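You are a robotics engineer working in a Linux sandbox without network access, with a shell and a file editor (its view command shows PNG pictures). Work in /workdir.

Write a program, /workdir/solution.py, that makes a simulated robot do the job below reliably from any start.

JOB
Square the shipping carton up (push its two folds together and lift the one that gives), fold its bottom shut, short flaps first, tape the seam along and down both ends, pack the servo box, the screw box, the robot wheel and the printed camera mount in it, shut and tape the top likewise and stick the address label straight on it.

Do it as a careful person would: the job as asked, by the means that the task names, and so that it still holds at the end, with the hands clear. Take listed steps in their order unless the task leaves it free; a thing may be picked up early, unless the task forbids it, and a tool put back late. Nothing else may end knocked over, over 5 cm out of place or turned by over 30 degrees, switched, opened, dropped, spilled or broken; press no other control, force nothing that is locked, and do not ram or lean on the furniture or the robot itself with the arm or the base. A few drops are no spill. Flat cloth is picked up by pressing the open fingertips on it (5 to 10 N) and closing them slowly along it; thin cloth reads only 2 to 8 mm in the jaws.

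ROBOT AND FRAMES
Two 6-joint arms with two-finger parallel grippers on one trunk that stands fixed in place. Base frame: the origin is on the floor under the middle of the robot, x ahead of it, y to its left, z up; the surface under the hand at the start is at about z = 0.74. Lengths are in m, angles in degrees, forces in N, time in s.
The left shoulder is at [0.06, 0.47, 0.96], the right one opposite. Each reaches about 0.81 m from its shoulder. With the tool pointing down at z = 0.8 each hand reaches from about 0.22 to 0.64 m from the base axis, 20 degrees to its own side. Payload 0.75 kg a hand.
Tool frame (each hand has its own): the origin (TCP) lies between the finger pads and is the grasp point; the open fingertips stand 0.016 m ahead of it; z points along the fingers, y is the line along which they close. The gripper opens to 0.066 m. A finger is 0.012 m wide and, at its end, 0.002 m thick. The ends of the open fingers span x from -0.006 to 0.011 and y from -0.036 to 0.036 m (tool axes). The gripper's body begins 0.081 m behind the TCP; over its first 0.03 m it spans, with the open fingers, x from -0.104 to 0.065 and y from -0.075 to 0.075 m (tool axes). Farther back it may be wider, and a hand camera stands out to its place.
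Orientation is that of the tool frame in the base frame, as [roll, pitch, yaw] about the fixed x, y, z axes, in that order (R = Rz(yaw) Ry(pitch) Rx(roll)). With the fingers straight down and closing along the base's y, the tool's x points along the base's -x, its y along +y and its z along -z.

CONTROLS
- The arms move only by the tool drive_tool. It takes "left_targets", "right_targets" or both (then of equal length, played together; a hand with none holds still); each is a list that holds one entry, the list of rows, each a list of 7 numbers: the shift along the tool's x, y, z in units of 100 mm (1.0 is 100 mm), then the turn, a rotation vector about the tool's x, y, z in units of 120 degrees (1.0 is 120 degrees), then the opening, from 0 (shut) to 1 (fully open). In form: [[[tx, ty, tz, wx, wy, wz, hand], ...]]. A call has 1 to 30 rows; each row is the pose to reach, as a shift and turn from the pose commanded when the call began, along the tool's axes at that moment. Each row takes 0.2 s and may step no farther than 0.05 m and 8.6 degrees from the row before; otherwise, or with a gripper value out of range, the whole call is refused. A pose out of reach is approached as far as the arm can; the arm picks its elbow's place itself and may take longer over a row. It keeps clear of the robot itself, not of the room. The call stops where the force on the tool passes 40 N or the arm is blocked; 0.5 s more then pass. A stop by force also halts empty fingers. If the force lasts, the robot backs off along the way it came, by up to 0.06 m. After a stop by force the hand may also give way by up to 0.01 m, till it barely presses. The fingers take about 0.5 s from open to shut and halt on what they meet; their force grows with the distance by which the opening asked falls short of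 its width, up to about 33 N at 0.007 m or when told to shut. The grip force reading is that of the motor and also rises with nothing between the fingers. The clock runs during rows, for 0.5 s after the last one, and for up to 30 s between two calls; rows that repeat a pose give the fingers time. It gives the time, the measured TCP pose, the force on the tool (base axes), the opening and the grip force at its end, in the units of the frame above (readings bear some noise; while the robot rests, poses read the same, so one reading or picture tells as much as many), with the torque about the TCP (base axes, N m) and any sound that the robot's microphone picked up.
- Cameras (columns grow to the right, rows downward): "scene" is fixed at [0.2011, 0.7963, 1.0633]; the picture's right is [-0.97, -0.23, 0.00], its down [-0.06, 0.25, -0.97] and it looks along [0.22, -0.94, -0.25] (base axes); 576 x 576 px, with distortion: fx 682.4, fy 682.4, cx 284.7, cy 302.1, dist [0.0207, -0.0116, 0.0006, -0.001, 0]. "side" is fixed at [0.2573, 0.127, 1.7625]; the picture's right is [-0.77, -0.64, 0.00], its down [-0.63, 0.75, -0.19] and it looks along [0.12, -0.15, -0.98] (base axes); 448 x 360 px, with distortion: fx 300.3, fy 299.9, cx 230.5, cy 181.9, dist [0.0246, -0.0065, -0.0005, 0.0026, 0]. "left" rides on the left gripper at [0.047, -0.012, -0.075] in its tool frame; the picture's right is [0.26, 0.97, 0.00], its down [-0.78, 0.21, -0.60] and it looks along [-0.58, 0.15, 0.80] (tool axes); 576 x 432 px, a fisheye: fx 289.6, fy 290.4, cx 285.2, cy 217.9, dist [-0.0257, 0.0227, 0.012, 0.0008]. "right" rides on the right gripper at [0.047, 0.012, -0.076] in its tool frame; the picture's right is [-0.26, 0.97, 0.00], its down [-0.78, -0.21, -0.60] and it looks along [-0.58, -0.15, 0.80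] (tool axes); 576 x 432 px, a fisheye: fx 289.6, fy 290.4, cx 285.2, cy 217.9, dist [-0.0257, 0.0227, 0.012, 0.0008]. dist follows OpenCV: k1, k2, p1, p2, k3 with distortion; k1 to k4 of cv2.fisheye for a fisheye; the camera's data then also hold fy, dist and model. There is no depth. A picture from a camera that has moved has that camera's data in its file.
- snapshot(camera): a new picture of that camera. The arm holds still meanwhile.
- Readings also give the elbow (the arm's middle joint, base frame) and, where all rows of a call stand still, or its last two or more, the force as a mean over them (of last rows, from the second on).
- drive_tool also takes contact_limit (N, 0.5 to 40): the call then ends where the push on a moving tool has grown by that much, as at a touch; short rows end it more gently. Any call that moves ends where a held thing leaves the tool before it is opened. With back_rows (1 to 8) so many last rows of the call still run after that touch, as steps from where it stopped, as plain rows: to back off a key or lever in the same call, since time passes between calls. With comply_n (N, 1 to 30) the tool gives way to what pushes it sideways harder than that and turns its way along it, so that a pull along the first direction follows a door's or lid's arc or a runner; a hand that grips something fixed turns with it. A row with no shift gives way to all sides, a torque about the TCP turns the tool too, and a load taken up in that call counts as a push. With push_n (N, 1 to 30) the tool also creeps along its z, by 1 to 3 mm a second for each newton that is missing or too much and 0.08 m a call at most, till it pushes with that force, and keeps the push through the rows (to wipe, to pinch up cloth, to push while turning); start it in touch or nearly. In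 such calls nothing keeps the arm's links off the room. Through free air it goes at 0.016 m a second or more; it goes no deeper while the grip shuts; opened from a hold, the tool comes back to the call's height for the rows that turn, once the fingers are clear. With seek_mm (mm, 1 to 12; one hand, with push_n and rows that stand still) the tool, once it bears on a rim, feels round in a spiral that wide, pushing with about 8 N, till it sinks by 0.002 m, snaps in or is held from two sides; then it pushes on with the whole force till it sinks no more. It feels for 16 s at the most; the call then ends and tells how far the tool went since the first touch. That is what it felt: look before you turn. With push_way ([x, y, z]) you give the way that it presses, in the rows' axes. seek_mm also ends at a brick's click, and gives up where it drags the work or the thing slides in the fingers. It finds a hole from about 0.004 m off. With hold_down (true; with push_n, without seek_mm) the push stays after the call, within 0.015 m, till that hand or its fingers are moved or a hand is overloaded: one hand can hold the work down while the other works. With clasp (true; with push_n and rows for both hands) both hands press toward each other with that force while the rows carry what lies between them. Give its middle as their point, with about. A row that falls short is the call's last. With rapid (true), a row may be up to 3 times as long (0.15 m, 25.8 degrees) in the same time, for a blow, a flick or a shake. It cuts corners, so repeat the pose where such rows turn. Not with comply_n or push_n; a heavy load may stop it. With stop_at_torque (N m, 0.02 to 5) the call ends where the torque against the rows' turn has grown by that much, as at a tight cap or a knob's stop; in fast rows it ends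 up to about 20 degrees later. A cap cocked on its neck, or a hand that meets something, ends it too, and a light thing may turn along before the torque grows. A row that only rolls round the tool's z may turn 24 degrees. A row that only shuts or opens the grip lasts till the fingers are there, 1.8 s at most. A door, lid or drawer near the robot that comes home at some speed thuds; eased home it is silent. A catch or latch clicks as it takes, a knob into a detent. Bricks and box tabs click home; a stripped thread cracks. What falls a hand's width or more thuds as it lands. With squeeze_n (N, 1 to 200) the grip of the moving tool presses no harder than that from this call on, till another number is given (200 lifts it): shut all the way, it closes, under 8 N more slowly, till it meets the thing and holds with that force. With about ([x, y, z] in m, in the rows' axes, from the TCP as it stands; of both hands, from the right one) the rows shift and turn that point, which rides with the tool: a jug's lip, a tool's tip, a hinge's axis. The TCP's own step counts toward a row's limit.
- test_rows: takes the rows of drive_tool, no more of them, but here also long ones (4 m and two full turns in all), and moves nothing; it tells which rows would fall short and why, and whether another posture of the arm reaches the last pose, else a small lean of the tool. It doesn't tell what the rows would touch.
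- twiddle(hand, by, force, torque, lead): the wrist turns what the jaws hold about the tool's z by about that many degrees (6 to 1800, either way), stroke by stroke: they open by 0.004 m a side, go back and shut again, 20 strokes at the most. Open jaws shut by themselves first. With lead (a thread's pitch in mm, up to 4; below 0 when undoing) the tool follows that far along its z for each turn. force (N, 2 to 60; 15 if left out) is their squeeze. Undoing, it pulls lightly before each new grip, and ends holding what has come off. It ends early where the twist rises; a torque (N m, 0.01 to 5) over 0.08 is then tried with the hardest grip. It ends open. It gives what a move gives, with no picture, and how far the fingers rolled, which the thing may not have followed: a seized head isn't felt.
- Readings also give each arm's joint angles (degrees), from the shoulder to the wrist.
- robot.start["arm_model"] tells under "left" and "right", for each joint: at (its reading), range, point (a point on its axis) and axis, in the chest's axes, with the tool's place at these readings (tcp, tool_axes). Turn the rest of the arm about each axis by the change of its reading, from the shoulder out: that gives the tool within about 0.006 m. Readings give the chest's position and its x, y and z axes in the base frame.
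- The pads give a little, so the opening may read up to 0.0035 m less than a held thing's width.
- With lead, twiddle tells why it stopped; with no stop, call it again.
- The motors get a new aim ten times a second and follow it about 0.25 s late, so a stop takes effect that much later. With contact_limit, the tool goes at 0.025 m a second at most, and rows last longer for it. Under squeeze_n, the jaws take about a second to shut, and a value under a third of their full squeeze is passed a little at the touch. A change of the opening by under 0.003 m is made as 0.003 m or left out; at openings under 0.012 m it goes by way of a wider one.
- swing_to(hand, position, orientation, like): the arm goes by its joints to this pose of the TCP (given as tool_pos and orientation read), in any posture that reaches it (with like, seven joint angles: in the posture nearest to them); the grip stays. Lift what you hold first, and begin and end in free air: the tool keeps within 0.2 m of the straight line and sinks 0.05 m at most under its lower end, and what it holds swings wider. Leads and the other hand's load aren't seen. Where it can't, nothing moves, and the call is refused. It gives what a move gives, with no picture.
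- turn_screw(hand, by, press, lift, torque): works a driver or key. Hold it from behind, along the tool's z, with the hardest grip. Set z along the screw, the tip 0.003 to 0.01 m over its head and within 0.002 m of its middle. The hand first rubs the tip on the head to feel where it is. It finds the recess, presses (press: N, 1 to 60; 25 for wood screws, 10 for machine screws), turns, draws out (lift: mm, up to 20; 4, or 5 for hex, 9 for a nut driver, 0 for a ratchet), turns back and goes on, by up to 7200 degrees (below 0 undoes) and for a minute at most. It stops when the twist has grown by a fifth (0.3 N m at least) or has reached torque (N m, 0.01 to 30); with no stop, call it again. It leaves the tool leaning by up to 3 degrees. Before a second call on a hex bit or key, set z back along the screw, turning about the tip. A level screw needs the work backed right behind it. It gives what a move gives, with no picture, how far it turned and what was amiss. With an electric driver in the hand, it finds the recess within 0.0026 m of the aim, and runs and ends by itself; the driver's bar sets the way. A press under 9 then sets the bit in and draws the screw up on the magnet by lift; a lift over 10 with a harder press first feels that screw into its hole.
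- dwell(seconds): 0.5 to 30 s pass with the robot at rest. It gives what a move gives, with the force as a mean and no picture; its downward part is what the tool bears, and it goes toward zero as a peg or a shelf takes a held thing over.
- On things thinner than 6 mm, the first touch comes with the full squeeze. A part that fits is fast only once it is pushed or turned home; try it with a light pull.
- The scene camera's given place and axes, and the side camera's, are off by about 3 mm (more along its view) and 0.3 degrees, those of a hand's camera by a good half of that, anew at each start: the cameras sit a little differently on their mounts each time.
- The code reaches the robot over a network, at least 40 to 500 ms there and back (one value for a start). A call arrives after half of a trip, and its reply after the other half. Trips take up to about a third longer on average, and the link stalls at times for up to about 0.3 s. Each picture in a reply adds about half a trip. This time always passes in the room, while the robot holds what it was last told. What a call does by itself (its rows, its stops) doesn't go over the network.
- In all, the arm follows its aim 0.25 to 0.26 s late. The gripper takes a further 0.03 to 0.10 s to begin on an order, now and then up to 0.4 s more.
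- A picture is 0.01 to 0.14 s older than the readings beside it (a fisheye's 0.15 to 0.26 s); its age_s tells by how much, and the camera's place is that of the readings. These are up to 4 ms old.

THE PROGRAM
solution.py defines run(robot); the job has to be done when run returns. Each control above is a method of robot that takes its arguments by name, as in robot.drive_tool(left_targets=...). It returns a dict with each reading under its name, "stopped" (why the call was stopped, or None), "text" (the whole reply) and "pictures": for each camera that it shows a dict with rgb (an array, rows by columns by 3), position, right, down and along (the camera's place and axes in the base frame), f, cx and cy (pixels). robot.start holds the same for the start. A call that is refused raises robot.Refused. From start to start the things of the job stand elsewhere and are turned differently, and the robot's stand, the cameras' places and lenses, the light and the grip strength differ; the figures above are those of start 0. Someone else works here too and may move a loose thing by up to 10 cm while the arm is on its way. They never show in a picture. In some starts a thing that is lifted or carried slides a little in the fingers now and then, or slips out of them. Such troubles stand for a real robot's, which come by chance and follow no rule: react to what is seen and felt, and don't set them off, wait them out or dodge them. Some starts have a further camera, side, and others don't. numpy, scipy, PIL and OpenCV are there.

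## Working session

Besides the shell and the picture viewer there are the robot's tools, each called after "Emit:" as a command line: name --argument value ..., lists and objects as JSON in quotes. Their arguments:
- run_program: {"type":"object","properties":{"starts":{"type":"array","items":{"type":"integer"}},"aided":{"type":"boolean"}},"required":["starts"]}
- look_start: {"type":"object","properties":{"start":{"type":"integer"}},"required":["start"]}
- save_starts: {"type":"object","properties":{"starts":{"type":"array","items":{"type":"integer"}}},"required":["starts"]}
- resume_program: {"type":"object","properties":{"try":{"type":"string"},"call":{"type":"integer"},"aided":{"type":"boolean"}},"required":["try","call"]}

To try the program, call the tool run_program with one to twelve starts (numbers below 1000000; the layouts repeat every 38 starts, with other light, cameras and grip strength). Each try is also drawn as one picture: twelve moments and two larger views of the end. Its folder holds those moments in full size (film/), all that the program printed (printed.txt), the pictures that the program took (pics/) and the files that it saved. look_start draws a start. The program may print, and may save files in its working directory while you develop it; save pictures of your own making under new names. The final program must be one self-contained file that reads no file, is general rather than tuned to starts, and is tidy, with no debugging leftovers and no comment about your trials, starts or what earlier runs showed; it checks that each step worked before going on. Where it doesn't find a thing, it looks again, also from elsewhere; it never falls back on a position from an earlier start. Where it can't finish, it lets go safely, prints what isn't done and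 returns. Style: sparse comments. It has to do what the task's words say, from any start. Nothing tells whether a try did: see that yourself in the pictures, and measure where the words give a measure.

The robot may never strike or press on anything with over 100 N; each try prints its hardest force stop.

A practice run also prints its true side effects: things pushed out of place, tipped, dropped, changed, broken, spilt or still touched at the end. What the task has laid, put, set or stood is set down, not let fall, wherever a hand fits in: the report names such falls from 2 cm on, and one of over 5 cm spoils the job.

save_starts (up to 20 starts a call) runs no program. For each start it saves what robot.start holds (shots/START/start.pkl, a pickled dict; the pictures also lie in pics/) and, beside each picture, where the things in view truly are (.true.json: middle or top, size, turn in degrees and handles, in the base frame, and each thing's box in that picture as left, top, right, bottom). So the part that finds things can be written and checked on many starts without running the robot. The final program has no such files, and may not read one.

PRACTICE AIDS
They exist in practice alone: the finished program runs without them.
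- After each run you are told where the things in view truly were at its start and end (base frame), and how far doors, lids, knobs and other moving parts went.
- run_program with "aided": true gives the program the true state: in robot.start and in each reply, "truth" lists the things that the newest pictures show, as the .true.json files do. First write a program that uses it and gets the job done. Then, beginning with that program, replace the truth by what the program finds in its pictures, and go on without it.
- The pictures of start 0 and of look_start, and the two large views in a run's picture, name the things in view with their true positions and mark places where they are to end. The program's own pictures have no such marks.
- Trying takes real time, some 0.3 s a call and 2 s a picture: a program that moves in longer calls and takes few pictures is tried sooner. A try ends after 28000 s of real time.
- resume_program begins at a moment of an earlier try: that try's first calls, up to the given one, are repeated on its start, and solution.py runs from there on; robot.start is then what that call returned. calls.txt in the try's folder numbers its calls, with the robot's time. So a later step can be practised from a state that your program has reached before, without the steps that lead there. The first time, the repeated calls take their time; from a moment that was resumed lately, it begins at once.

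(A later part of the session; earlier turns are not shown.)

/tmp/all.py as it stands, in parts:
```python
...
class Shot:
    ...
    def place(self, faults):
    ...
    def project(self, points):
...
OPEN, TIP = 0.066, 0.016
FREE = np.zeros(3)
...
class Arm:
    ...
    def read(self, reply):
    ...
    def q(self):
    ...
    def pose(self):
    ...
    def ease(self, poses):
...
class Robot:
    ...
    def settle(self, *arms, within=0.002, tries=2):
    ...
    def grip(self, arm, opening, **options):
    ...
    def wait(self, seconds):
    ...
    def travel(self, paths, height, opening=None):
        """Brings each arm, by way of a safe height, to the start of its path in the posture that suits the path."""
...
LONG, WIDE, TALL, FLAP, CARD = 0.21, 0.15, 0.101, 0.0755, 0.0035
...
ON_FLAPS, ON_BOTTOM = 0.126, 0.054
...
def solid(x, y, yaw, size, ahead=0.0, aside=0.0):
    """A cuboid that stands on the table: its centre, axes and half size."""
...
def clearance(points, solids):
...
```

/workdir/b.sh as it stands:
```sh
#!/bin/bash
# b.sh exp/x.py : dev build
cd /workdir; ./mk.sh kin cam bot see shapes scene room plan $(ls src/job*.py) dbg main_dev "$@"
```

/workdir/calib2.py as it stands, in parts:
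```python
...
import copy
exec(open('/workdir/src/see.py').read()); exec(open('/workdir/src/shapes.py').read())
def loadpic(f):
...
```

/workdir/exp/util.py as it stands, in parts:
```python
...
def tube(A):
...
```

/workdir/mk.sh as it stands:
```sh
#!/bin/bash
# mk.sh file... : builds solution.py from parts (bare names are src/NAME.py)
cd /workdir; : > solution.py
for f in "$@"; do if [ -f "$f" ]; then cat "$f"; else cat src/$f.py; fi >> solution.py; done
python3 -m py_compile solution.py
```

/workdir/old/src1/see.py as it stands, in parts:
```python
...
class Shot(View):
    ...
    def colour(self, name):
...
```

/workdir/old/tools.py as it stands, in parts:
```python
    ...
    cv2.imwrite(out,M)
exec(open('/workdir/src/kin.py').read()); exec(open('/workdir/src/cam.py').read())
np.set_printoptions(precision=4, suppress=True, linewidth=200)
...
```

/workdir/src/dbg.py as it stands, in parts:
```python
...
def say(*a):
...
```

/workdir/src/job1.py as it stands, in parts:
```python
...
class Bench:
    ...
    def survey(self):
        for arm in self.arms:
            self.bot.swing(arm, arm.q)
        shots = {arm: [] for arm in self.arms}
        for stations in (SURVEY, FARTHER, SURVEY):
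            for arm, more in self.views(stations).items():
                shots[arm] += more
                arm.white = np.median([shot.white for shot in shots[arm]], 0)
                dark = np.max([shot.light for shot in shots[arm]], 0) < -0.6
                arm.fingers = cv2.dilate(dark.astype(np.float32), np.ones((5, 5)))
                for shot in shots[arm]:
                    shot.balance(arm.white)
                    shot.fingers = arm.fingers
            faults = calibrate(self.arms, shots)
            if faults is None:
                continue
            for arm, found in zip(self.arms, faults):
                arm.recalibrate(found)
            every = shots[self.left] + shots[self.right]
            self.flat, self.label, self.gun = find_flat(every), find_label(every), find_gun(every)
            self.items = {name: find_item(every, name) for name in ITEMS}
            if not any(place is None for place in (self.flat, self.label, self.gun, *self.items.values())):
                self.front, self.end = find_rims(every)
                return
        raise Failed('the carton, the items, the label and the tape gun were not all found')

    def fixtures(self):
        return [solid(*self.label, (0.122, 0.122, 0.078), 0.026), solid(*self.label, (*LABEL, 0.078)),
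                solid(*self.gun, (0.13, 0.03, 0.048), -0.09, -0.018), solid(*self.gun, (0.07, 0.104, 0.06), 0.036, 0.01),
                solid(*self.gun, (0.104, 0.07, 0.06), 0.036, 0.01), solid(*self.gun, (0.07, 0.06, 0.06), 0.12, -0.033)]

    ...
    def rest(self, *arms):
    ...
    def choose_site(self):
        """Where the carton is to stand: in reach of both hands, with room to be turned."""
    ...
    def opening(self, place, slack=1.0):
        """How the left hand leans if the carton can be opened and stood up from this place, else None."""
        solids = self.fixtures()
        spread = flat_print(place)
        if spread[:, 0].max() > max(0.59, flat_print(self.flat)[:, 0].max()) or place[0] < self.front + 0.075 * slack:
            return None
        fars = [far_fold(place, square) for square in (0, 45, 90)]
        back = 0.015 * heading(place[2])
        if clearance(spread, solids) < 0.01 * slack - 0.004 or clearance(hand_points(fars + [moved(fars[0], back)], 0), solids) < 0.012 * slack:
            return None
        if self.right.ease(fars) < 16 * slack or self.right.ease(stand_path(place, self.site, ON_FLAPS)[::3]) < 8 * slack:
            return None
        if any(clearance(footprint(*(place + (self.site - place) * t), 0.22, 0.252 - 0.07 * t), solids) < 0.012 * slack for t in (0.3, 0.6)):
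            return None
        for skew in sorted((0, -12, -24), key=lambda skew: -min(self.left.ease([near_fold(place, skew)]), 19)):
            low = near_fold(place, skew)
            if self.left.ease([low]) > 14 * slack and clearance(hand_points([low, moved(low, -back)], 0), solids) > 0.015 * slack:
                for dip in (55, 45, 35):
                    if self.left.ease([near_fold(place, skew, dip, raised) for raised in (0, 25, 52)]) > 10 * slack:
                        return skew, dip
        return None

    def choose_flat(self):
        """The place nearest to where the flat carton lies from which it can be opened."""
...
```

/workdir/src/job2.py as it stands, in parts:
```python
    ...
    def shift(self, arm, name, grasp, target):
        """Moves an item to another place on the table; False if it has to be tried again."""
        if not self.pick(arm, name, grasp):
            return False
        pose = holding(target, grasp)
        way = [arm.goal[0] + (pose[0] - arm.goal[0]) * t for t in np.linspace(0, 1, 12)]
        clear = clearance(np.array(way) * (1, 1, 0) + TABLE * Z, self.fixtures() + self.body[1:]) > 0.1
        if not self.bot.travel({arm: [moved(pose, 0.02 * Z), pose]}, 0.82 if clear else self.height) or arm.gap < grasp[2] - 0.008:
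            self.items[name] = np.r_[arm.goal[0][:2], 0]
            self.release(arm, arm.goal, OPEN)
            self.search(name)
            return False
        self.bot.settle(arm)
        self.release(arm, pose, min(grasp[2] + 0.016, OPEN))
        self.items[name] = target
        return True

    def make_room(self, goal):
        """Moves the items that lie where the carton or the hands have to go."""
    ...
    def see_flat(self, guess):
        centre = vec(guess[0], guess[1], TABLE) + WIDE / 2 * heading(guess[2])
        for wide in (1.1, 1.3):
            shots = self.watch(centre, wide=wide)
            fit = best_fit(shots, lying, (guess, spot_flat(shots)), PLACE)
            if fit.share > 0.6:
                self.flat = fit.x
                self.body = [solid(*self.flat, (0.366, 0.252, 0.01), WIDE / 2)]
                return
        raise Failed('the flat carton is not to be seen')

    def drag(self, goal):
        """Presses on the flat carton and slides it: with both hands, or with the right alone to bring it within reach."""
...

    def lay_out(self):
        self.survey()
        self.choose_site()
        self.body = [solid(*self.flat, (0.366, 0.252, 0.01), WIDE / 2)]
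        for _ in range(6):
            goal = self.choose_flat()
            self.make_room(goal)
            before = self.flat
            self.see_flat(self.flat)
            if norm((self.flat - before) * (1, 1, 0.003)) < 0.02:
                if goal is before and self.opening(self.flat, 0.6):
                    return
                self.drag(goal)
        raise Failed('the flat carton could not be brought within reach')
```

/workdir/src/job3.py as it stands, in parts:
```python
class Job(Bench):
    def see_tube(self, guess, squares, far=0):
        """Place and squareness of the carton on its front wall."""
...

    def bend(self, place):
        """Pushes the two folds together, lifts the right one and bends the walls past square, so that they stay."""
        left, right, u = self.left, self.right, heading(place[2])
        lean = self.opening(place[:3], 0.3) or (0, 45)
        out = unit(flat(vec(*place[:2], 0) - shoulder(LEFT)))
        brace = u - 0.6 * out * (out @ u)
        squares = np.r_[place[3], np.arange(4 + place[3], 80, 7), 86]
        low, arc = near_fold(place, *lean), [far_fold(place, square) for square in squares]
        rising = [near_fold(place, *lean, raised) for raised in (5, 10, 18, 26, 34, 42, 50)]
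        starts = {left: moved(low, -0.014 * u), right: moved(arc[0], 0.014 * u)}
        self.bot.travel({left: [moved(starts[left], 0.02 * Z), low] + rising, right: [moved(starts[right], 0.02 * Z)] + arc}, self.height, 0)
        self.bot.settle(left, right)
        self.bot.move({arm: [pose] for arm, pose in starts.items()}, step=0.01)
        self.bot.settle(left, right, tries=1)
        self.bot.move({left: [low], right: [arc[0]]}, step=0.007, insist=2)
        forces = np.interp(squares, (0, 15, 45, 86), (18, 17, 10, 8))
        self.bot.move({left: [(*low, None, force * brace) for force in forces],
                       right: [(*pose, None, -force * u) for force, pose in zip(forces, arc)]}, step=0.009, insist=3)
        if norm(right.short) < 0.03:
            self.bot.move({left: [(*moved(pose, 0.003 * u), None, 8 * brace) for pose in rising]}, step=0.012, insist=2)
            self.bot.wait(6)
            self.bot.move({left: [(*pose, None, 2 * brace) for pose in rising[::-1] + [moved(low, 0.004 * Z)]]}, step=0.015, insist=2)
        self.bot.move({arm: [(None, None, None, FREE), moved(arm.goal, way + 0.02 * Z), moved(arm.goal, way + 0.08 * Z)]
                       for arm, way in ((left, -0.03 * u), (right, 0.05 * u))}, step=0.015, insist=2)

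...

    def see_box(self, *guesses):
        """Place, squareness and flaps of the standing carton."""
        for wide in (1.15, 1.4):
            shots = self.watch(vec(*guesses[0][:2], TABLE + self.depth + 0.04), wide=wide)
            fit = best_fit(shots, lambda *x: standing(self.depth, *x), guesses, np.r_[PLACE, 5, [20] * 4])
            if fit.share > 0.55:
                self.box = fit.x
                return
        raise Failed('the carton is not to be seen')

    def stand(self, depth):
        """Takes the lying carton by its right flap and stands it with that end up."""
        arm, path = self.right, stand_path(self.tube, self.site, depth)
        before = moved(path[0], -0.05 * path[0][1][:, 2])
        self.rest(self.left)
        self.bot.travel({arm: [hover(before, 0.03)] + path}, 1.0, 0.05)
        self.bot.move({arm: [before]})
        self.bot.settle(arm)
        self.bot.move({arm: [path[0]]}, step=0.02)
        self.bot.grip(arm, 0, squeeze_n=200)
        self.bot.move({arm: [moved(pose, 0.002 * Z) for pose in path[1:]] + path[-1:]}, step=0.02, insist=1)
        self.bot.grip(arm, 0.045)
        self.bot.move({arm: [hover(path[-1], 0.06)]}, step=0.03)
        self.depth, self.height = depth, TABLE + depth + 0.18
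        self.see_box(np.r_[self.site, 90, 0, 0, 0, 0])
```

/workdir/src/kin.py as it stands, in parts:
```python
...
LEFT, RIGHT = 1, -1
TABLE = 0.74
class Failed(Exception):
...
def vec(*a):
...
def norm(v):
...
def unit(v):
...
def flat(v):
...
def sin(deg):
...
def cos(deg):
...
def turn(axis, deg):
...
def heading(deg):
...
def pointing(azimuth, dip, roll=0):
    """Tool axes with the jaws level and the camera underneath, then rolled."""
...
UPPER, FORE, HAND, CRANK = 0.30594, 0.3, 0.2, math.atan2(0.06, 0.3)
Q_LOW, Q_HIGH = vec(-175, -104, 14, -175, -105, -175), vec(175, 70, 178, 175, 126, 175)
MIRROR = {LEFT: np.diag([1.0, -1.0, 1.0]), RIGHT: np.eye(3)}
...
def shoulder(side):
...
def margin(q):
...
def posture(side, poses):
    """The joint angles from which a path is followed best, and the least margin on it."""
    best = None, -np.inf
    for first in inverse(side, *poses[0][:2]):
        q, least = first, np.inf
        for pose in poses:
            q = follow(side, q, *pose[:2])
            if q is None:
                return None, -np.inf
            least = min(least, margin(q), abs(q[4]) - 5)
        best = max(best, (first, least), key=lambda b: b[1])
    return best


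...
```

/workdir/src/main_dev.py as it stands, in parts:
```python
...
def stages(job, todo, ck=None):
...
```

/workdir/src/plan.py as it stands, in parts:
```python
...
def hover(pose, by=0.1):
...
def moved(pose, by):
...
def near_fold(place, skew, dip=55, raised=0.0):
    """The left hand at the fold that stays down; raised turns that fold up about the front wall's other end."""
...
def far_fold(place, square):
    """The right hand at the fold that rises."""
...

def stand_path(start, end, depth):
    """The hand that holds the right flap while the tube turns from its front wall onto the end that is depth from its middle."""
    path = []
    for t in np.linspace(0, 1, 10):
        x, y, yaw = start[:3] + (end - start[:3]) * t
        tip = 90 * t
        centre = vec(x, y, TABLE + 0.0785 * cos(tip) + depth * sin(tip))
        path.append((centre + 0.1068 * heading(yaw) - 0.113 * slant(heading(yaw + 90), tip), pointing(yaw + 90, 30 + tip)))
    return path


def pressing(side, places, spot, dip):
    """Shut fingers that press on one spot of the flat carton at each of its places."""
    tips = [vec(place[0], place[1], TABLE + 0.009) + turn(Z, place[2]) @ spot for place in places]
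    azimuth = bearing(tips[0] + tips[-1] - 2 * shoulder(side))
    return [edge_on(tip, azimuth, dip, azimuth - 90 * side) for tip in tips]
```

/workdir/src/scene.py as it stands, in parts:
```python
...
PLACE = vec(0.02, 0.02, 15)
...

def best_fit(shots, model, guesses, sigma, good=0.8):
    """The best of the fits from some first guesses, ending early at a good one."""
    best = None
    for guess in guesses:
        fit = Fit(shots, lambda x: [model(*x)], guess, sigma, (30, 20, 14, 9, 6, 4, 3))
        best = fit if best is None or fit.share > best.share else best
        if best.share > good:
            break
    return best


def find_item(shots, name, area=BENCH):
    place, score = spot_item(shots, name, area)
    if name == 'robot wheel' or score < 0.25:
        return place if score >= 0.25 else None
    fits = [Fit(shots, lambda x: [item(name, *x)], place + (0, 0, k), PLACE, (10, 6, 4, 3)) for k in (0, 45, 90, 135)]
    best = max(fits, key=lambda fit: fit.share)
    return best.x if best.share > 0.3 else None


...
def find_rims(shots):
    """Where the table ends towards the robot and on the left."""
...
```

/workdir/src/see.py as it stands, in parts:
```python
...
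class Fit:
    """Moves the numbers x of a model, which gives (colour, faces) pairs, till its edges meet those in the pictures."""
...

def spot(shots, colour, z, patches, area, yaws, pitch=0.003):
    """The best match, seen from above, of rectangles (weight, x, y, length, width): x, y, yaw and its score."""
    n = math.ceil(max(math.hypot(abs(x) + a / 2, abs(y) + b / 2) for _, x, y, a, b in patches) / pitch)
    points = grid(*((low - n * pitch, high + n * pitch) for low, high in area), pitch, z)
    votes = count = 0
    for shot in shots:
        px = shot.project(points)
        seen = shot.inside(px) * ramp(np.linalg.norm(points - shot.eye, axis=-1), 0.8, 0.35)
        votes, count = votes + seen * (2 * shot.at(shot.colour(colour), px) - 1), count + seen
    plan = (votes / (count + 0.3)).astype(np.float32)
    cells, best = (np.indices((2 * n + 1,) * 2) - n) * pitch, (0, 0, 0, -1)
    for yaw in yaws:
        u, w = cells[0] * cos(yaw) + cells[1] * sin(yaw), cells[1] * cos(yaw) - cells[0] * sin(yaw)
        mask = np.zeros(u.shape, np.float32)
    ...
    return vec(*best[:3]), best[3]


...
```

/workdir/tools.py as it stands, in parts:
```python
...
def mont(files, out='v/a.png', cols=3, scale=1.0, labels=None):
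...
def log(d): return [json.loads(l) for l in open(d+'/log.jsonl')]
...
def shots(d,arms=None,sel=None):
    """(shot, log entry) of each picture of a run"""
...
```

Emit:
run_program --starts '[4]'

```text
start 4: the program ran to its end; ended at 48 s after 29 calls; force stops 1, the hardest at 41 N; side effects: none; picture: runs/048_start4/film.png
truly, at the start (base frame, m): shipping carton middle [0.43, 0.004, 0.742], turned -92.0 degrees; servo box middle [0.339, 0.165, 0.754], turned 2.0 degrees; shipping carton inside top [0.385, 0.005, 0.818], turned -92.0 degrees; screw box middle [0.375, 0.351, 0.756], turned 37.0 degrees; robot wheel middle [0.436, 0.258, 0.751], turned -33.0 degrees; printed camera mount middle [0.287, 0.364, 0.757], turned -155.0 degrees; address label middle [0.565, 0.264, 0.815], turned -121.0 degrees; shipping carton left bottom flap middle [0.346, 0.036, 0.748], turned to 0.0 degrees (shut 90.0, open 0.0); shipping carton front bottom flap middle [0.341, 0.006, 0.742], turned to 0.0 degrees (shut 90.0, open 0.0); label feeder middle [0.587, 0.25, 0.777], turned -121.0 degrees; shipping carton back bottom flap middle [0.337, -0.143, 0.751], turned to 0.0 degrees (shut 90.0, open 0.0); shipping carton left wall middle [0.431, 0.034, 0.748], turned to 2.0 degrees (shut 90.0, open 0.0); shipping carton right bottom flap middle [0.34, -0.174, 0.744], turned to -0.0 degrees (shut 90.0, open 0.0); shipping carton back wall middle [0.425, -0.146, 0.751], turned to 178.0 degrees (shut 90.0, open 0.0); shipping carton right wall middle [0.424, -0.176, 0.744], turned to 2.0 degrees (shut 90.0, open 0.0); shipping carton left top flap middle [0.516, 0.031, 0.748], turned to 0.0 degrees (shut 90.0, open 0.0)
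truly, at the end (base frame, m): shipping carton middle [0.43, 0.004, 0.742], turned -92.0 degrees; servo box middle [0.339, 0.165, 0.754], turned 2.0 degrees; shipping carton inside top [0.385, 0.005, 0.818], turned -92.0 degrees; screw box middle [0.375, 0.351, 0.756], turned 37.0 degrees; robot wheel middle [0.436, 0.258, 0.751], turned -33.0 degrees; printed camera mount middle [0.287, 0.364, 0.757], turned -155.0 degrees; address label middle [0.565, 0.264, 0.815], turned -121.0 degrees; red tape gun middle [0.445, -0.384, 0.769], turned 15.0 degrees; shipping carton right bottom flap middle [0.34, -0.174, 0.744], turned to -0.0 degrees (shut 90.0, open 0.0); shipping carton right wall middle [0.424, -0.176, 0.744], turned to 2.0 degrees (shut 90.0, open 0.0); shipping carton back bottom flap middle [0.337, -0.143, 0.751], turned to 0.0 degrees (shut 90.0, open 0.0); shipping carton back wall middle [0.425, -0.146, 0.751], turned to 178.0 degrees (shut 90.0, open 0.0); shipping carton right top flap middle [0.509, -0.179, 0.744], turned to -0.0 degrees (shut 90.0, open 0.0); shipping carton back top flap middle [0.514, -0.149, 0.751], turned to 0.0 degrees (shut 90.0, open 0.0); shipping carton front bottom flap middle [0.341, 0.006, 0.742], turned to 0.0 degrees (shut 90.0, open 0.0); shipping carton left bottom flap middle [0.346, 0.036, 0.748], turned to 0.0 degrees (shut 90.0, open 0.0)
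truly, parts that move: shipping carton left bottom flap turns from 90 (shut) to 0 (open) degrees: 0 at the start, 0 to 0 on the way, 0 at the end; shipping carton front bottom flap turns from 90 (shut) to 0 (open) degrees: 0 at the start, 0 to 0 on the way, 0 at the end; shipping carton back bottom flap turns from 90 (shut) to 0 (open) degrees: 0 at the start, 0 to 0 on the way, 0 at the end; shipping carton left wall turns from 90 (shut) to 0 (open) degrees: 2 at the start, 2 to 2 on the way, 2 at the end; shipping carton right bottom flap turns from 90 (shut) to 0 (open) degrees: -0 at the start, -0 to -0 on the way, -0 at the end; shipping carton back wall turns from 90 (shut) to 0 (open) degrees: 178 at the start, 178 to 178 on the way, 178 at the end; shipping carton right wall turns from 90 (shut) to 0 (open) degrees: 2 at the start, 2 to 2 on the way, 2 at the end; shipping carton left top flap turns from 90 (shut) to 0 (open) degrees: 0 at the start, 0 to 0 on the way, 0 at the end
```

```bash
cd /workdir && cut -c1-420 runs/048*/say.txt
```

```text
9 #6 dip30 [ 0.15 -0.29  0.87] wrist [-0.023 -0.29   0.97 ] [115.   7. 153. 123. -70. -20.] every row is in reach
12 #7 dip30 [ 0.15 -0.2   0.87] wrist [-0.023 -0.2    0.97 ] [107.  16. 136. 119. -72. -29.] every row is in reach
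15 #8 dip30 [ 0.25 -0.4   0.87] wrist [ 0.077 -0.4    0.97 ] [ 77.  -8. 178.  82. -58. -12.] right hand would fall short: row 17, 18, 19, 20, 21, 22, 23, 24, 25, 26, 27 (row 17: the arm would meet the robot's body; short by 0.009 m and 0.0 degrees; no clear posture reaches the last pose from here)
20 #11 down over stand [ 0.12 -0.2   0.84] wrist [ 0.12 -0.2   1.04] [ 77.   2. 135.   0.  43.  77.] right hand would fall short: row 12, 13, 14, 15, 16, 17, 18, 19 (row 12: the arm would meet the robot's body; short by 0.013 m and 0.0 degrees; no clear posture reaches the last pose from here)
22 #12 towards stand [ 0.2  -0.2   0.77] wrist [ 0.2  -0.2   0.97] [ 63.  18. 131.   0.  31.  63.] right hand would fall short: row 11, 12, 13, 14, 15, 16, 17, 18, 19, 20 (row 11: the arm would meet the robot's body; short by 0.006 m and 0.0 degrees; no clear posture reaches the last pose from here)
30 #14 left level [ 0.27  -0.03   0.895] wrist [0.085 0.045 0.895] [  87.   43.  101. -111.   75.   57.] left hand would fall short: row 13, 14, 15, 16, 17, 18, 19, 20, 21, 22, 23, 24, 25 (row 13: the arm would meet the robot's body; short by 0.009 m and 0.0 degrees; no clear posture reaches the last pose from here; it does with the tool turned by [6.0, 14.0, 0.0] degrees about the base axes)
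33 #15 left level [ 0.27  -0.03   0.895] wrist [0.1   0.076 0.895] [  84.   40.  108. -124.   71.   64.] left hand would fall short: row 13, 14, 15, 16, 17, 18, 19, 20, 21, 22, 23, 24, 25 (row 13: the arm would meet the robot's body; short by 0.005 m and 0.0 degrees; no clear posture reaches the last pose from here; it does with the tool turned by [8.0, 13.0, 0.0] degrees about the base axes)
42 #18   mv l short [ 0  0 -1] F [ 5. -3.  0.] gap 0.0659 r short [ 2 -1 -1] F [2. 0. 2.] gap 0.0000 None  
42 #18  l short [ 0  0 -1] F [ 5. -3.  0.] gap 0.0659 r short [ 2 -1 -1] F [2. 0. 2.] gap 0.0000 None  
43 #19   mv l short [-1 -7 -1] F [ 4. -2.  2.] gap 0.0659 r short [ 3 -1  0] F [2. 1. 4.] gap 0.0000 None  
45 #20 STOP stopped in row 9 (right hand): the force on the tool passed its limit at 41 N (the reading
45 #20   mv l short [-1 -7  0] F [-1.  0. -0.] gap 0.0659 r short [0 0 0] F [-1. -0. -0.] gap 0.0000 None  
45 #20 idle moved [0 0 0]
46 #21 idle moved [0 0 0] 0, 122.2, 0.2, 33.1, 29.8]
right_elbow: [0.2161, -0.381, 1.208]
chest position: [0.0001, 0.0, 0.96]
chest axes: [[1.0, 0.0, 0.0], [0.0, 1.0, 0.0], [0.0, 0.0, 1.0]]
stops so far: 1, the hardest at 41 N
48 #22   mv l short [-1 -7  0] F [0. 0. 0.] gap 0.0659 r short [-3  1 -4] F [-1.  0. -6.] gap 0.0000 None  
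```

```bash
cd /workdir && python3 - <<'E'
from tools import *
for j in log('runs/047_start12')[79:91]:
    r=j['right']; print(j['n'],np.round(r['angles']),np.round(r['aim']),np.round(r['faults'][:6],1))
E
```

```text
80 [ 41. -23. 116.   0.  70.  -1.] [ 42. -22. 114.   0.  70.  -0.] [ 0.1 -0.1 -0.1 -1.1 -0.6  0.1]
81 [ 41. -23. 116.   0.  70.  -1.] [ 42. -22. 114.   0.  70.  -0.] [ 0.1 -0.1 -0.1 -1.1 -0.6  0.1]
82 [ 89.   3. 160. -79.  63. 160.] [ 93.   3. 157. -78.  62. 158.] [ 0.1 -0.1 -0.1 -1.1 -0.6  0.1]
83 [ 86.  10. 160. -86.  62. 167.] [ 88.  12. 157. -87.  60. 167.] [ 0.1 -0.1 -0.1 -1.1 -0.6  0.1]
84 [ 86.  10. 160. -86.  62. 167.] [ 88.  12. 157. -87.  60. 167.] [ 0.1 -0.1 -0.1 -1.1 -0.6  0.1]
85 [ 86.  10. 160. -86.  62. 167.] [ 88.  12. 157. -87.  60. 167.] [ 0.1 -0.1 -0.1 -1.1 -0.6  0.1]
86 [ 86.  10. 160. -86.  62. 167.] [  74.   20.  155. -104.   59.  174.] [ 0.1 -0.1 -0.1 -1.1 -0.6  0.1]
87 [ 86.  10. 160. -86.  62. 167.] [  74.   20.  155. -104.   59.  174.] [ 0.1 -0.1 -0.1 -1.1 -0.6  0.1]
88 [ 86.  10. 160. -86.  62. 167.] [ 29.  27.  72.  11. 109.  22.] [ 0.1 -0.1 -0.1 -1.1 -0.6  0.1]
89 [ 30.  27.  71.  12. 110.  22.] [ 29.  27.  72.  11. 109.  22.] [ 0.1 -0.1 -0.1 -1.1 -0.6  0.1]
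90 [ 29.  30.  54.  14. 123.  25.] [ 29.  30.  56.  12. 122.  25.] [ 0.1 -0.1 -0.1 -1.1 -0.6  0.1]
91 [ 29.  31.  52.  14. 125.  25.] [ 29.  30.  53.  12. 124.  25.] [ 0.1 -0.1 -0.1 -1.1 -0.6  0.1]
```

```bash
cd /workdir && python3 - <<'E'
s=open('src/kin.py').read()
s=s.replace("vec(175, 70, 178, 175, 126, 175)","vec(175, 70, 163, 175, 126, 175)")
s=s.replace("""            least = min(least, margin(q), abs(q[4]) - 5)
""","""            wrist = pose[0] - HAND * pose[1][:, 2]
            least = min(least, margin(q), abs(q[4]) - 5, 600 * max(wrist[2] - 0.915, wrist[0] - 0.21))
""")
open('src/kin.py','w').write(s)

s=open('src/see.py').read()
s=s.replace('''def spot(shots''','''def overlay(shots, model, x, steps):
    """Moves the first numbers of a model, in ever smaller steps, to where it covers most of its colour and least else."""
    def cover(x):
        corners = np.einsum('kj,ijl->ikl', rim, model(x)[1])
        total = 0
        for shot, worth in zip(shots, worths):
            mask = np.zeros(worth.shape, np.uint8)
            for face in (4 * shot.project(corners)).astype(np.int32):
                cv2.fillPoly(mask, [face], 1, shift=4)
            total += worth[mask > 0].sum()
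        return total

    rim = np.array([(1, *k) for k in ((0, 0), (0.5, 0), (1, 0), (1, 0.5), (1, 1), (0.5, 1), (0, 1), (0, 0.5))])
    worths = [((2 * shot.colour(model(x)[0]) - 1) * (1 - (0 if shot.fingers is None else shot.fingers)))[::4, ::4] for shot in shots]
    best, moves = (cover(x), np.array(x, float)), np.eye(len(x))[:len(steps)] * np.array(steps)[:, None]
    for scale in (1, 1, 1, 1, 0.5, 0.5, 0.5, 0.25, 0.25):
        for move in moves * scale:
            best = max([best] + [(cover(best[1] + k * move), best[1] + k * move) for k in (-1, 1)], key=lambda b: b[0])
    return best[1]


def spot(shots''')
open('src/see.py','w').write(s)

s=open('src/scene.py').read()
old=s[s.index("def best_fit"):s.index("def find_item")]
s=s.replace(old,'''def best_fit(shots, model, guesses, sigma, good=0.8):
    """The best of the fits from some first guesses, then from where these lead by colour; ends early at a good one."""
    best = None
    for k, guess in enumerate(list(guesses) * 2):
        if k >= len(guesses):
            guess = overlay(shots, lambda x: model(*x), guess, 1.5 * sigma[:4])
        fit = Fit(shots, lambda x: [model(*x)], guess, sigma, (30, 20, 14, 9, 6, 4, 3)[2 * (k >= len(guesses)):])
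        best = fit if best is None or fit.share > best.share else best
        if best.share > good:
            break
    return best


''')
open('src/scene.py','w').write(s)

s=open('src/plan.py').read()
old=s[s.index("def stand_path"):s.index("def pressing")]
s=s.replace(old,'''def stand_path(start, end, depth, along, dip):
    """The left hand on the upper flap while the tube turns from its front wall onto the end that is depth from its middle."""
    path = []
    for t in np.linspace(0, 1, 10):
        x, y, yaw = start[:3] + (end - start[:3]) * t
        u, tip = heading(yaw), 90 * t
        centre = vec(x, y, TABLE + 0.0785 * cos(tip) + depth * sin(tip))
        path.append((centre + turn(u, 90 - tip) @ (along * u + 0.0769 * heading(yaw + 90) + 0.115 * Z),
                     turn(u, min(90 - tip, 72)) @ pointing(yaw, dip)))
    return path


def standing_up(arm, start, end, depth):
    return max((stand_path(start, end, depth, *grip) for grip in ((-0.04, 50), (-0.055, 50), (-0.055, 42), (-0.055, 57), (-0.06, 35))),
               key=lambda path: min(arm.ease(path), 14))


''')
open('src/plan.py','w').write(s)

s=open('src/job1.py').read()
s=s.replace("""        if self.right.ease(fars) < 16 * slack or self.right.ease(stand_path(place, self.site, ON_FLAPS)[::3]) < 8 * slack:
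            return None
""","""        if self.right.ease(fars) < 16 * slack:
            return None
""")
s=s.replace("""                        return skew, dip
""","""                        return (skew, dip) if self.left.ease(standing_up(self.left, place, self.site, ON_FLAPS)) > 7 * slack else None
""")
s=s.replace("""        return [solid(*self.label, (0.122, 0.122, 0.078), 0.026),""","""        return [solid(0, 0, 0, (0.36, 1.4, 0.1)), solid(*self.label, (0.122, 0.122, 0.078), 0.026),""")
open('src/job1.py','w').write(s)

s=open('src/job2.py').read()
old=s[s.index("    def lay_out"):]
s=s.replace(old,'''    def lay_out(self):
        """Makes room and brings the flat carton to where both hands can open it."""
        for _ in range(6):
            self.body = [solid(*self.flat, (0.366, 0.252, 0.01), WIDE / 2)]
            before, goal = self.flat, self.choose_flat()
            self.make_room(goal)
            self.see_flat(before)
            if norm((self.flat - before) * (1, 1, 0.003)) < 0.02:
                if goal is not before:
                    self.drag(goal)
                if norm((self.flat - goal) * (1, 1, 0.003)) < 0.02 and self.opening(self.flat, 0.6):
                    return
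        raise Failed('the flat carton could not be brought within reach')
''')
s=s.replace("""                self.flat = fit.x
                self.body = [solid(*self.flat, (0.366, 0.252, 0.01), WIDE / 2)]
""","""                self.flat = fit.x
""")
s=s.replace("""        clear = clearance(np.array(way) * (1, 1, 0) + TABLE * Z, self.fixtures() + self.body[1:]) > 0.1""","""        clear = clearance(np.array(way) * (1, 1, 0) + (TABLE + 0.04) * Z, self.fixtures()[1:] + [s for s in self.body if s[2][2] > 0.01]) > 0.1""")
open('src/job2.py','w').write(s)

s=open('src/job1.py').read()
s=s.replace("""                self.front, self.end = find_rims(every)
                return
""","""                self.front, self.end = find_rims(every)
                return self.choose_site()
""")
open('src/job1.py','w').write(s)

s=open('src/job3.py').read()
old=s[s.index("    def bend"):s.index("    def see_box")]
s=s.replace(old,'''    def bend(self, place, squeeze):
        """Pushes the two folds together, lifts the right one and bends the walls past square, so that they stay."""
        def push(square, force):
            self.bot.move({left: [(*low, None, force * brace)], right: [(*far_fold(place, square), None, -force * u)]}, step=0.012, insist=2)

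        left, right, u = self.left, self.right, heading(place[2])
        lean = self.opening(place[:3], 0.3) or (0, 45)
        out = unit(flat(vec(*place[:2], 0) - shoulder(LEFT)))
        brace = u - 0.6 * out * (out @ u)
        low, rising = near_fold(place, *lean), [near_fold(place, *lean, raised) for raised in (5, 10, 18, 26, 34, 42, 50)]
        starts = {left: moved(low, -0.014 * u), right: moved(far_fold(place, place[3]), 0.014 * u)}
        self.bot.travel({left: [moved(starts[left], 0.02 * Z), low] + rising,
                         right: [moved(starts[right], 0.02 * Z), far_fold(place, 45), far_fold(place, 86)]}, self.height, 0)
        self.bot.settle(left, right)
        self.bot.move({arm: [pose] for arm, pose in starts.items()}, step=0.01)
        for force in np.arange(0, squeeze if place[3] < 10 else 9, 3.5):
            push(place[3], force)
        for square in (4, 7, 10, 14, 19, 25, 32, 40, 50, 62, 74, 86):
            if square > place[3]:
                push(square, np.interp(square, (15, 45, 86), (squeeze, 10, 8)))
            span = norm(right.pose[0] + TIP * right.pose[1][:, 2] - left.pose[0] - TIP * left.pose[1][:, 2])
            if square == 40 and place[3] < 10 and span > 0.358:
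                for square in (25, 12, 2):
                    push(square, 6)
                break
        else:
            self.bot.move({left: [(*moved(pose, 0.003 * u), None, 8 * brace) for pose in rising]}, step=0.012, insist=2)
            self.bot.wait(6)
            self.bot.move({left: [(*pose, None, 2 * brace) for pose in rising[::-1] + [moved(low, 0.004 * Z)]]}, step=0.015, insist=2)
        self.bot.move({arm: [(None, None, None, FREE), moved(arm.goal, way + 0.02 * Z), moved(arm.goal, way + 0.08 * Z)]
                       for arm, way in ((left, -0.03 * u), (right, 0.05 * u * (square > 40) + 0.005 * u))}, step=0.015, insist=2)

    def square_up(self):
        self.tube = np.r_[self.flat, 0]
        for squeeze in (18, 22, 25, 22, 25):
            if self.tube[3] < 10:
                self.flat, self.height = self.tube[:3], 0.9
                self.lay_out()
                self.tube = np.r_[self.flat, 0]
            self.height = 0.96
            self.bend(self.tube, squeeze)
            self.tube = self.see_tube(self.tube, (85, 2, 40))
            if self.tube[3] > 76:
                return
        raise Failed('the carton does not stay square')

''')
old=s[s.index("    def stand("):]
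s=s.replace(old,'''    def stand(self, depth):
        """Takes the lying carton by its upper flap and stands it with that end up."""
        arm, u = self.left, heading(self.tube[2])
        path = standing_up(arm, self.tube + np.r_[(WIDE * cos(self.tube[3]) * u)[:2], 0, 0], self.site, depth)
        before = moved(path[0], -0.042 * heading(self.tube[2] + 90))
        self.rest(self.right)
        self.bot.travel({arm: [moved(before, 0.03 * Z), before] + path}, 1.0, 0.045)
        self.bot.move({arm: [before]})
        self.bot.settle(arm)
        self.bot.move({arm: [path[0]]}, step=0.02)
        self.bot.grip(arm, 0, squeeze_n=200)
        self.bot.move({arm: [moved(pose, 0.002 * Z) for pose in path[1:]] + path[-1:]}, step=0.02, insist=1)
        self.bot.settle(arm, within=0.005, tries=1)
        self.bot.grip(arm, 0.045)
        self.bot.move({arm: [hover(path[-1], 0.06)]}, step=0.03)
        self.depth, self.height = depth, TABLE + depth + 0.18
        self.see_box(np.r_[self.site, 90, 0, 0, 0, 0])
''')
open('src/job3.py','w').write(s)
E
cat > t4.py <<'E'
from t3 import *
S=shots('runs/047_start0',sel=(-1,-2,-3,-4))
for k in (0,2):
    sh=[s for s,j in S[k:k+2]]; t=time.time()
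    f=best_fit(sh,lying,[vec(0.379,-0.103,-91,q) for q in (85,2,40)],np.r_[PLACE,15]); print(f.x,f.share,time.time()-t)
E
python3 t4.py; python3 t3.py | awk '{printf "%s | ", $0}' | sed 's/  */ /g'
```

```text
[  0.3813  -0.0024 -75.6099  37.8947] 0.968421052631579 0.22676301002502441
[  0.381   -0.0027 -75.544   37.9803] 0.9655172413793104 0.2258591651916504
0 [ 0.35 -0.14] [ 0.43 -0.12 -117. ] -> [ 0.38 -0.1 -90. ] (0, 55) 0.4 | 1 [ 0.365 -0.14 ] [ 0.39 -0.04 -77. ] -> ok (-12, 55) 0.1 | 2 [ 0.365 -0.14 ] [ 0.46 -0.22 -112. ] -> [ 0.38 -0.18 -75. ] (-12, 55) 0.6 | 3 [ 0.35 -0.14] [ 0.46 -0.1 -109. ] -> [ 0.42 -0.07 -100. ] (0, 55) 0.2 | 4 [ 0.35 -0.14] [ 0.43 0. -92. ] -> [ 0.42 0. -90. ] (0, 55) 0.2 | 5 [ 0.35 -0.14] [ 0.35 -0.1 -63. ] -> ok (-24, 55) 0.1 | 6 [ 0.37 -0.14] [ 0.46 -0.09 -97. ] -> [ 0.44 -0.09 -90. ] (0, 55) 0.1 | 7 [ 0.35 -0.14] [ 0.4 -0.15 -68. ] -> [ 0.41 -0.1 -70. ] (-24, 55) 0.2 | 8 [ 0.365 -0.14 ] [ 0.52 -0.25 -123. ] -> [ 0.41 -0.15 -85. ] (0, 55) 0.7 | 9 [ 0.35 -0.14] [ 0.41 -0.14 -111. ] -> [ 0.39 -0.13 -95. ] (0, 55) 0.2 | 10 [ 0.35 -0.14] [ 0.42 -0.22 -90. ] -> [ 0.36 -0.18 -85. ] (0, 55) 0.4 | 11 [ 0.365 -0.14 ] [ 0.4 -0.09 -68. ] -> ok (-24, 55) 0.1 | 12 [ 0.37 -0.14] [ 0.42 -0.16 -90. ] -> [ 0.42 -0.15 -80. ] (0, 55) 0.2 | 13 [ 0.365 -0.14 ] [ 0.55 -0.18 -101. ] -> [ 0.45 -0.13 -75. ] (0, 55) 0.3 | 14 [ 0.35 -0.14] [ 0.38 -0.06 -115. ] -> [ 0.38 -0.07 -90. ] (0, 55) 0.3 | 15 [ 0.365 -0.14 ] [ 0.41 -0.12 -66. ] -> ok (-24, 55) 0.1 | 16 [ 0.35 -0.14] [ 0.39 -0.17 -108. ] -> [ 0.38 -0.13 -95. ] (0, 55) 0.3 | 17 [ 0.365 -0.14 ] [ 0.4 -0.25 -68. ] -> [ 0.38 -0.19 -70. ] (-12, 45) 0.2 | 18 [ 0.35 -0.155] [ 0.44 -0.2 -106. ] -> [ 0.36 -0.24 -85. ] (0, 35) 3.1 | 19 [ 0.35 -0.14] [ 0.38 -0.15 -71. ] -> ok (-24, 55) 0.1 | 20 [ 0.365 -0.14 ] [ 0.42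 -0.19 -77. ] -> ok (0, 45) 0.1 | 21 [ 0.365 -0.14 ] [ 0.46 -0.2 -91. ] -> [ 0.38 -0.18 -85. ] (0, 55) 0.3 | 22 [ 0.365 -0.14 ] [ 0.46 -0.18 -90. ] -> [ 0.42 -0.13 -85. ] (0, 55) 0.2 | 23 [ 0.35 -0.14] [ 0.41 -0.06 -85. ] -> ok (0, 55) 0.1 | 24 none [ 0.365 -0.24 -82. ] | 25 [ 0.365 -0.14 ] [ 0.42 -0.05 -69. ] -> ok (-24, 55) 0.1 | 26 [ 0.365 -0.14 ] [ 0.52 -0.12 -90. ] -> [ 0.47 -0.07 -85. ] (0, 55) 0.1 | 27 [ 0.35 -0.14] [ 0.4 -0.15 -106. ] -> [ 0.38 -0.15 -90. ] (0, 55) 0.3 | 28 [ 0.365 -0.14 ] [ 0.49 -0.22 -81. ] -> [ 0.42 -0.16 -70. ] (-12, 55) 0.4 | 29 [ 0.365 -0.14 ] [ 0.52 -0.13 -95. ] -> [ 0.45 -0.12 -70. ] (-12, 55) 0.3 | 30 [ 0.35 -0.14] [ 0.42 -0.22 -90. ] -> [ 0.36 -0.18 -85. ] (0, 55) 0.4 | 31 [ 0.365 -0.14 ] [ 0.45 -0.12 -67. ] -> ok (-12, 55) 0.1 | 32 [ 0.35 -0.14] [ 0.35 -0.19 -81. ] -> ok (-12, 55) 0.1 | 33 [ 0.35 -0.14] [ 0.41 -0.17 -105. ] -> [ 0.39 -0.13 -95. ] (0, 55) 0.3 | 34 [ 0.365 -0.14 ] [ 0.45 -0.08 -82. ] -> [ 0.39 -0.1 -85. ] (0, 55) 0.3 | 35 [ 0.35 -0.14] [ 0.38 -0.15 -100. ] -> ok (0, 55) 0.1 | 36 [ 0.35 -0.14] [ 0.42 -0.22 -90. ] -> [ 0.36 -0.18 -85. ] (0, 55) 0.4 | 37 [ 0.365 -0.14 ] [ 0.36 -0.12 -5. ] -> [ 0.39 -0.01 -65. ] (-24, 55) 0.2 | 
```

```bash
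cd /workdir
python3 - <<'E'
from tools import *
import glob
f=sorted(glob.glob('runs/035_start1/pics/*left.png'))[-4:]+sorted(glob.glob('runs/011_start1/pics/*right.png'))[-2:]
print(f)
mont([f[0],f[1],f[2],f[3],f[-1],sorted(glob.glob('runs/035_start1/pics/*scene.png'))[-2]],'v/a.png',3,1.0)
E
```

```text
['runs/035_start1/pics/225_left.png', 'runs/035_start1/pics/229_left.png', 'runs/035_start1/pics/236_left.png', 'runs/035_start1/pics/241_left.png', 'runs/011_start1/pics/014_right.png', 'runs/011_start1/pics/029_right.png']
```

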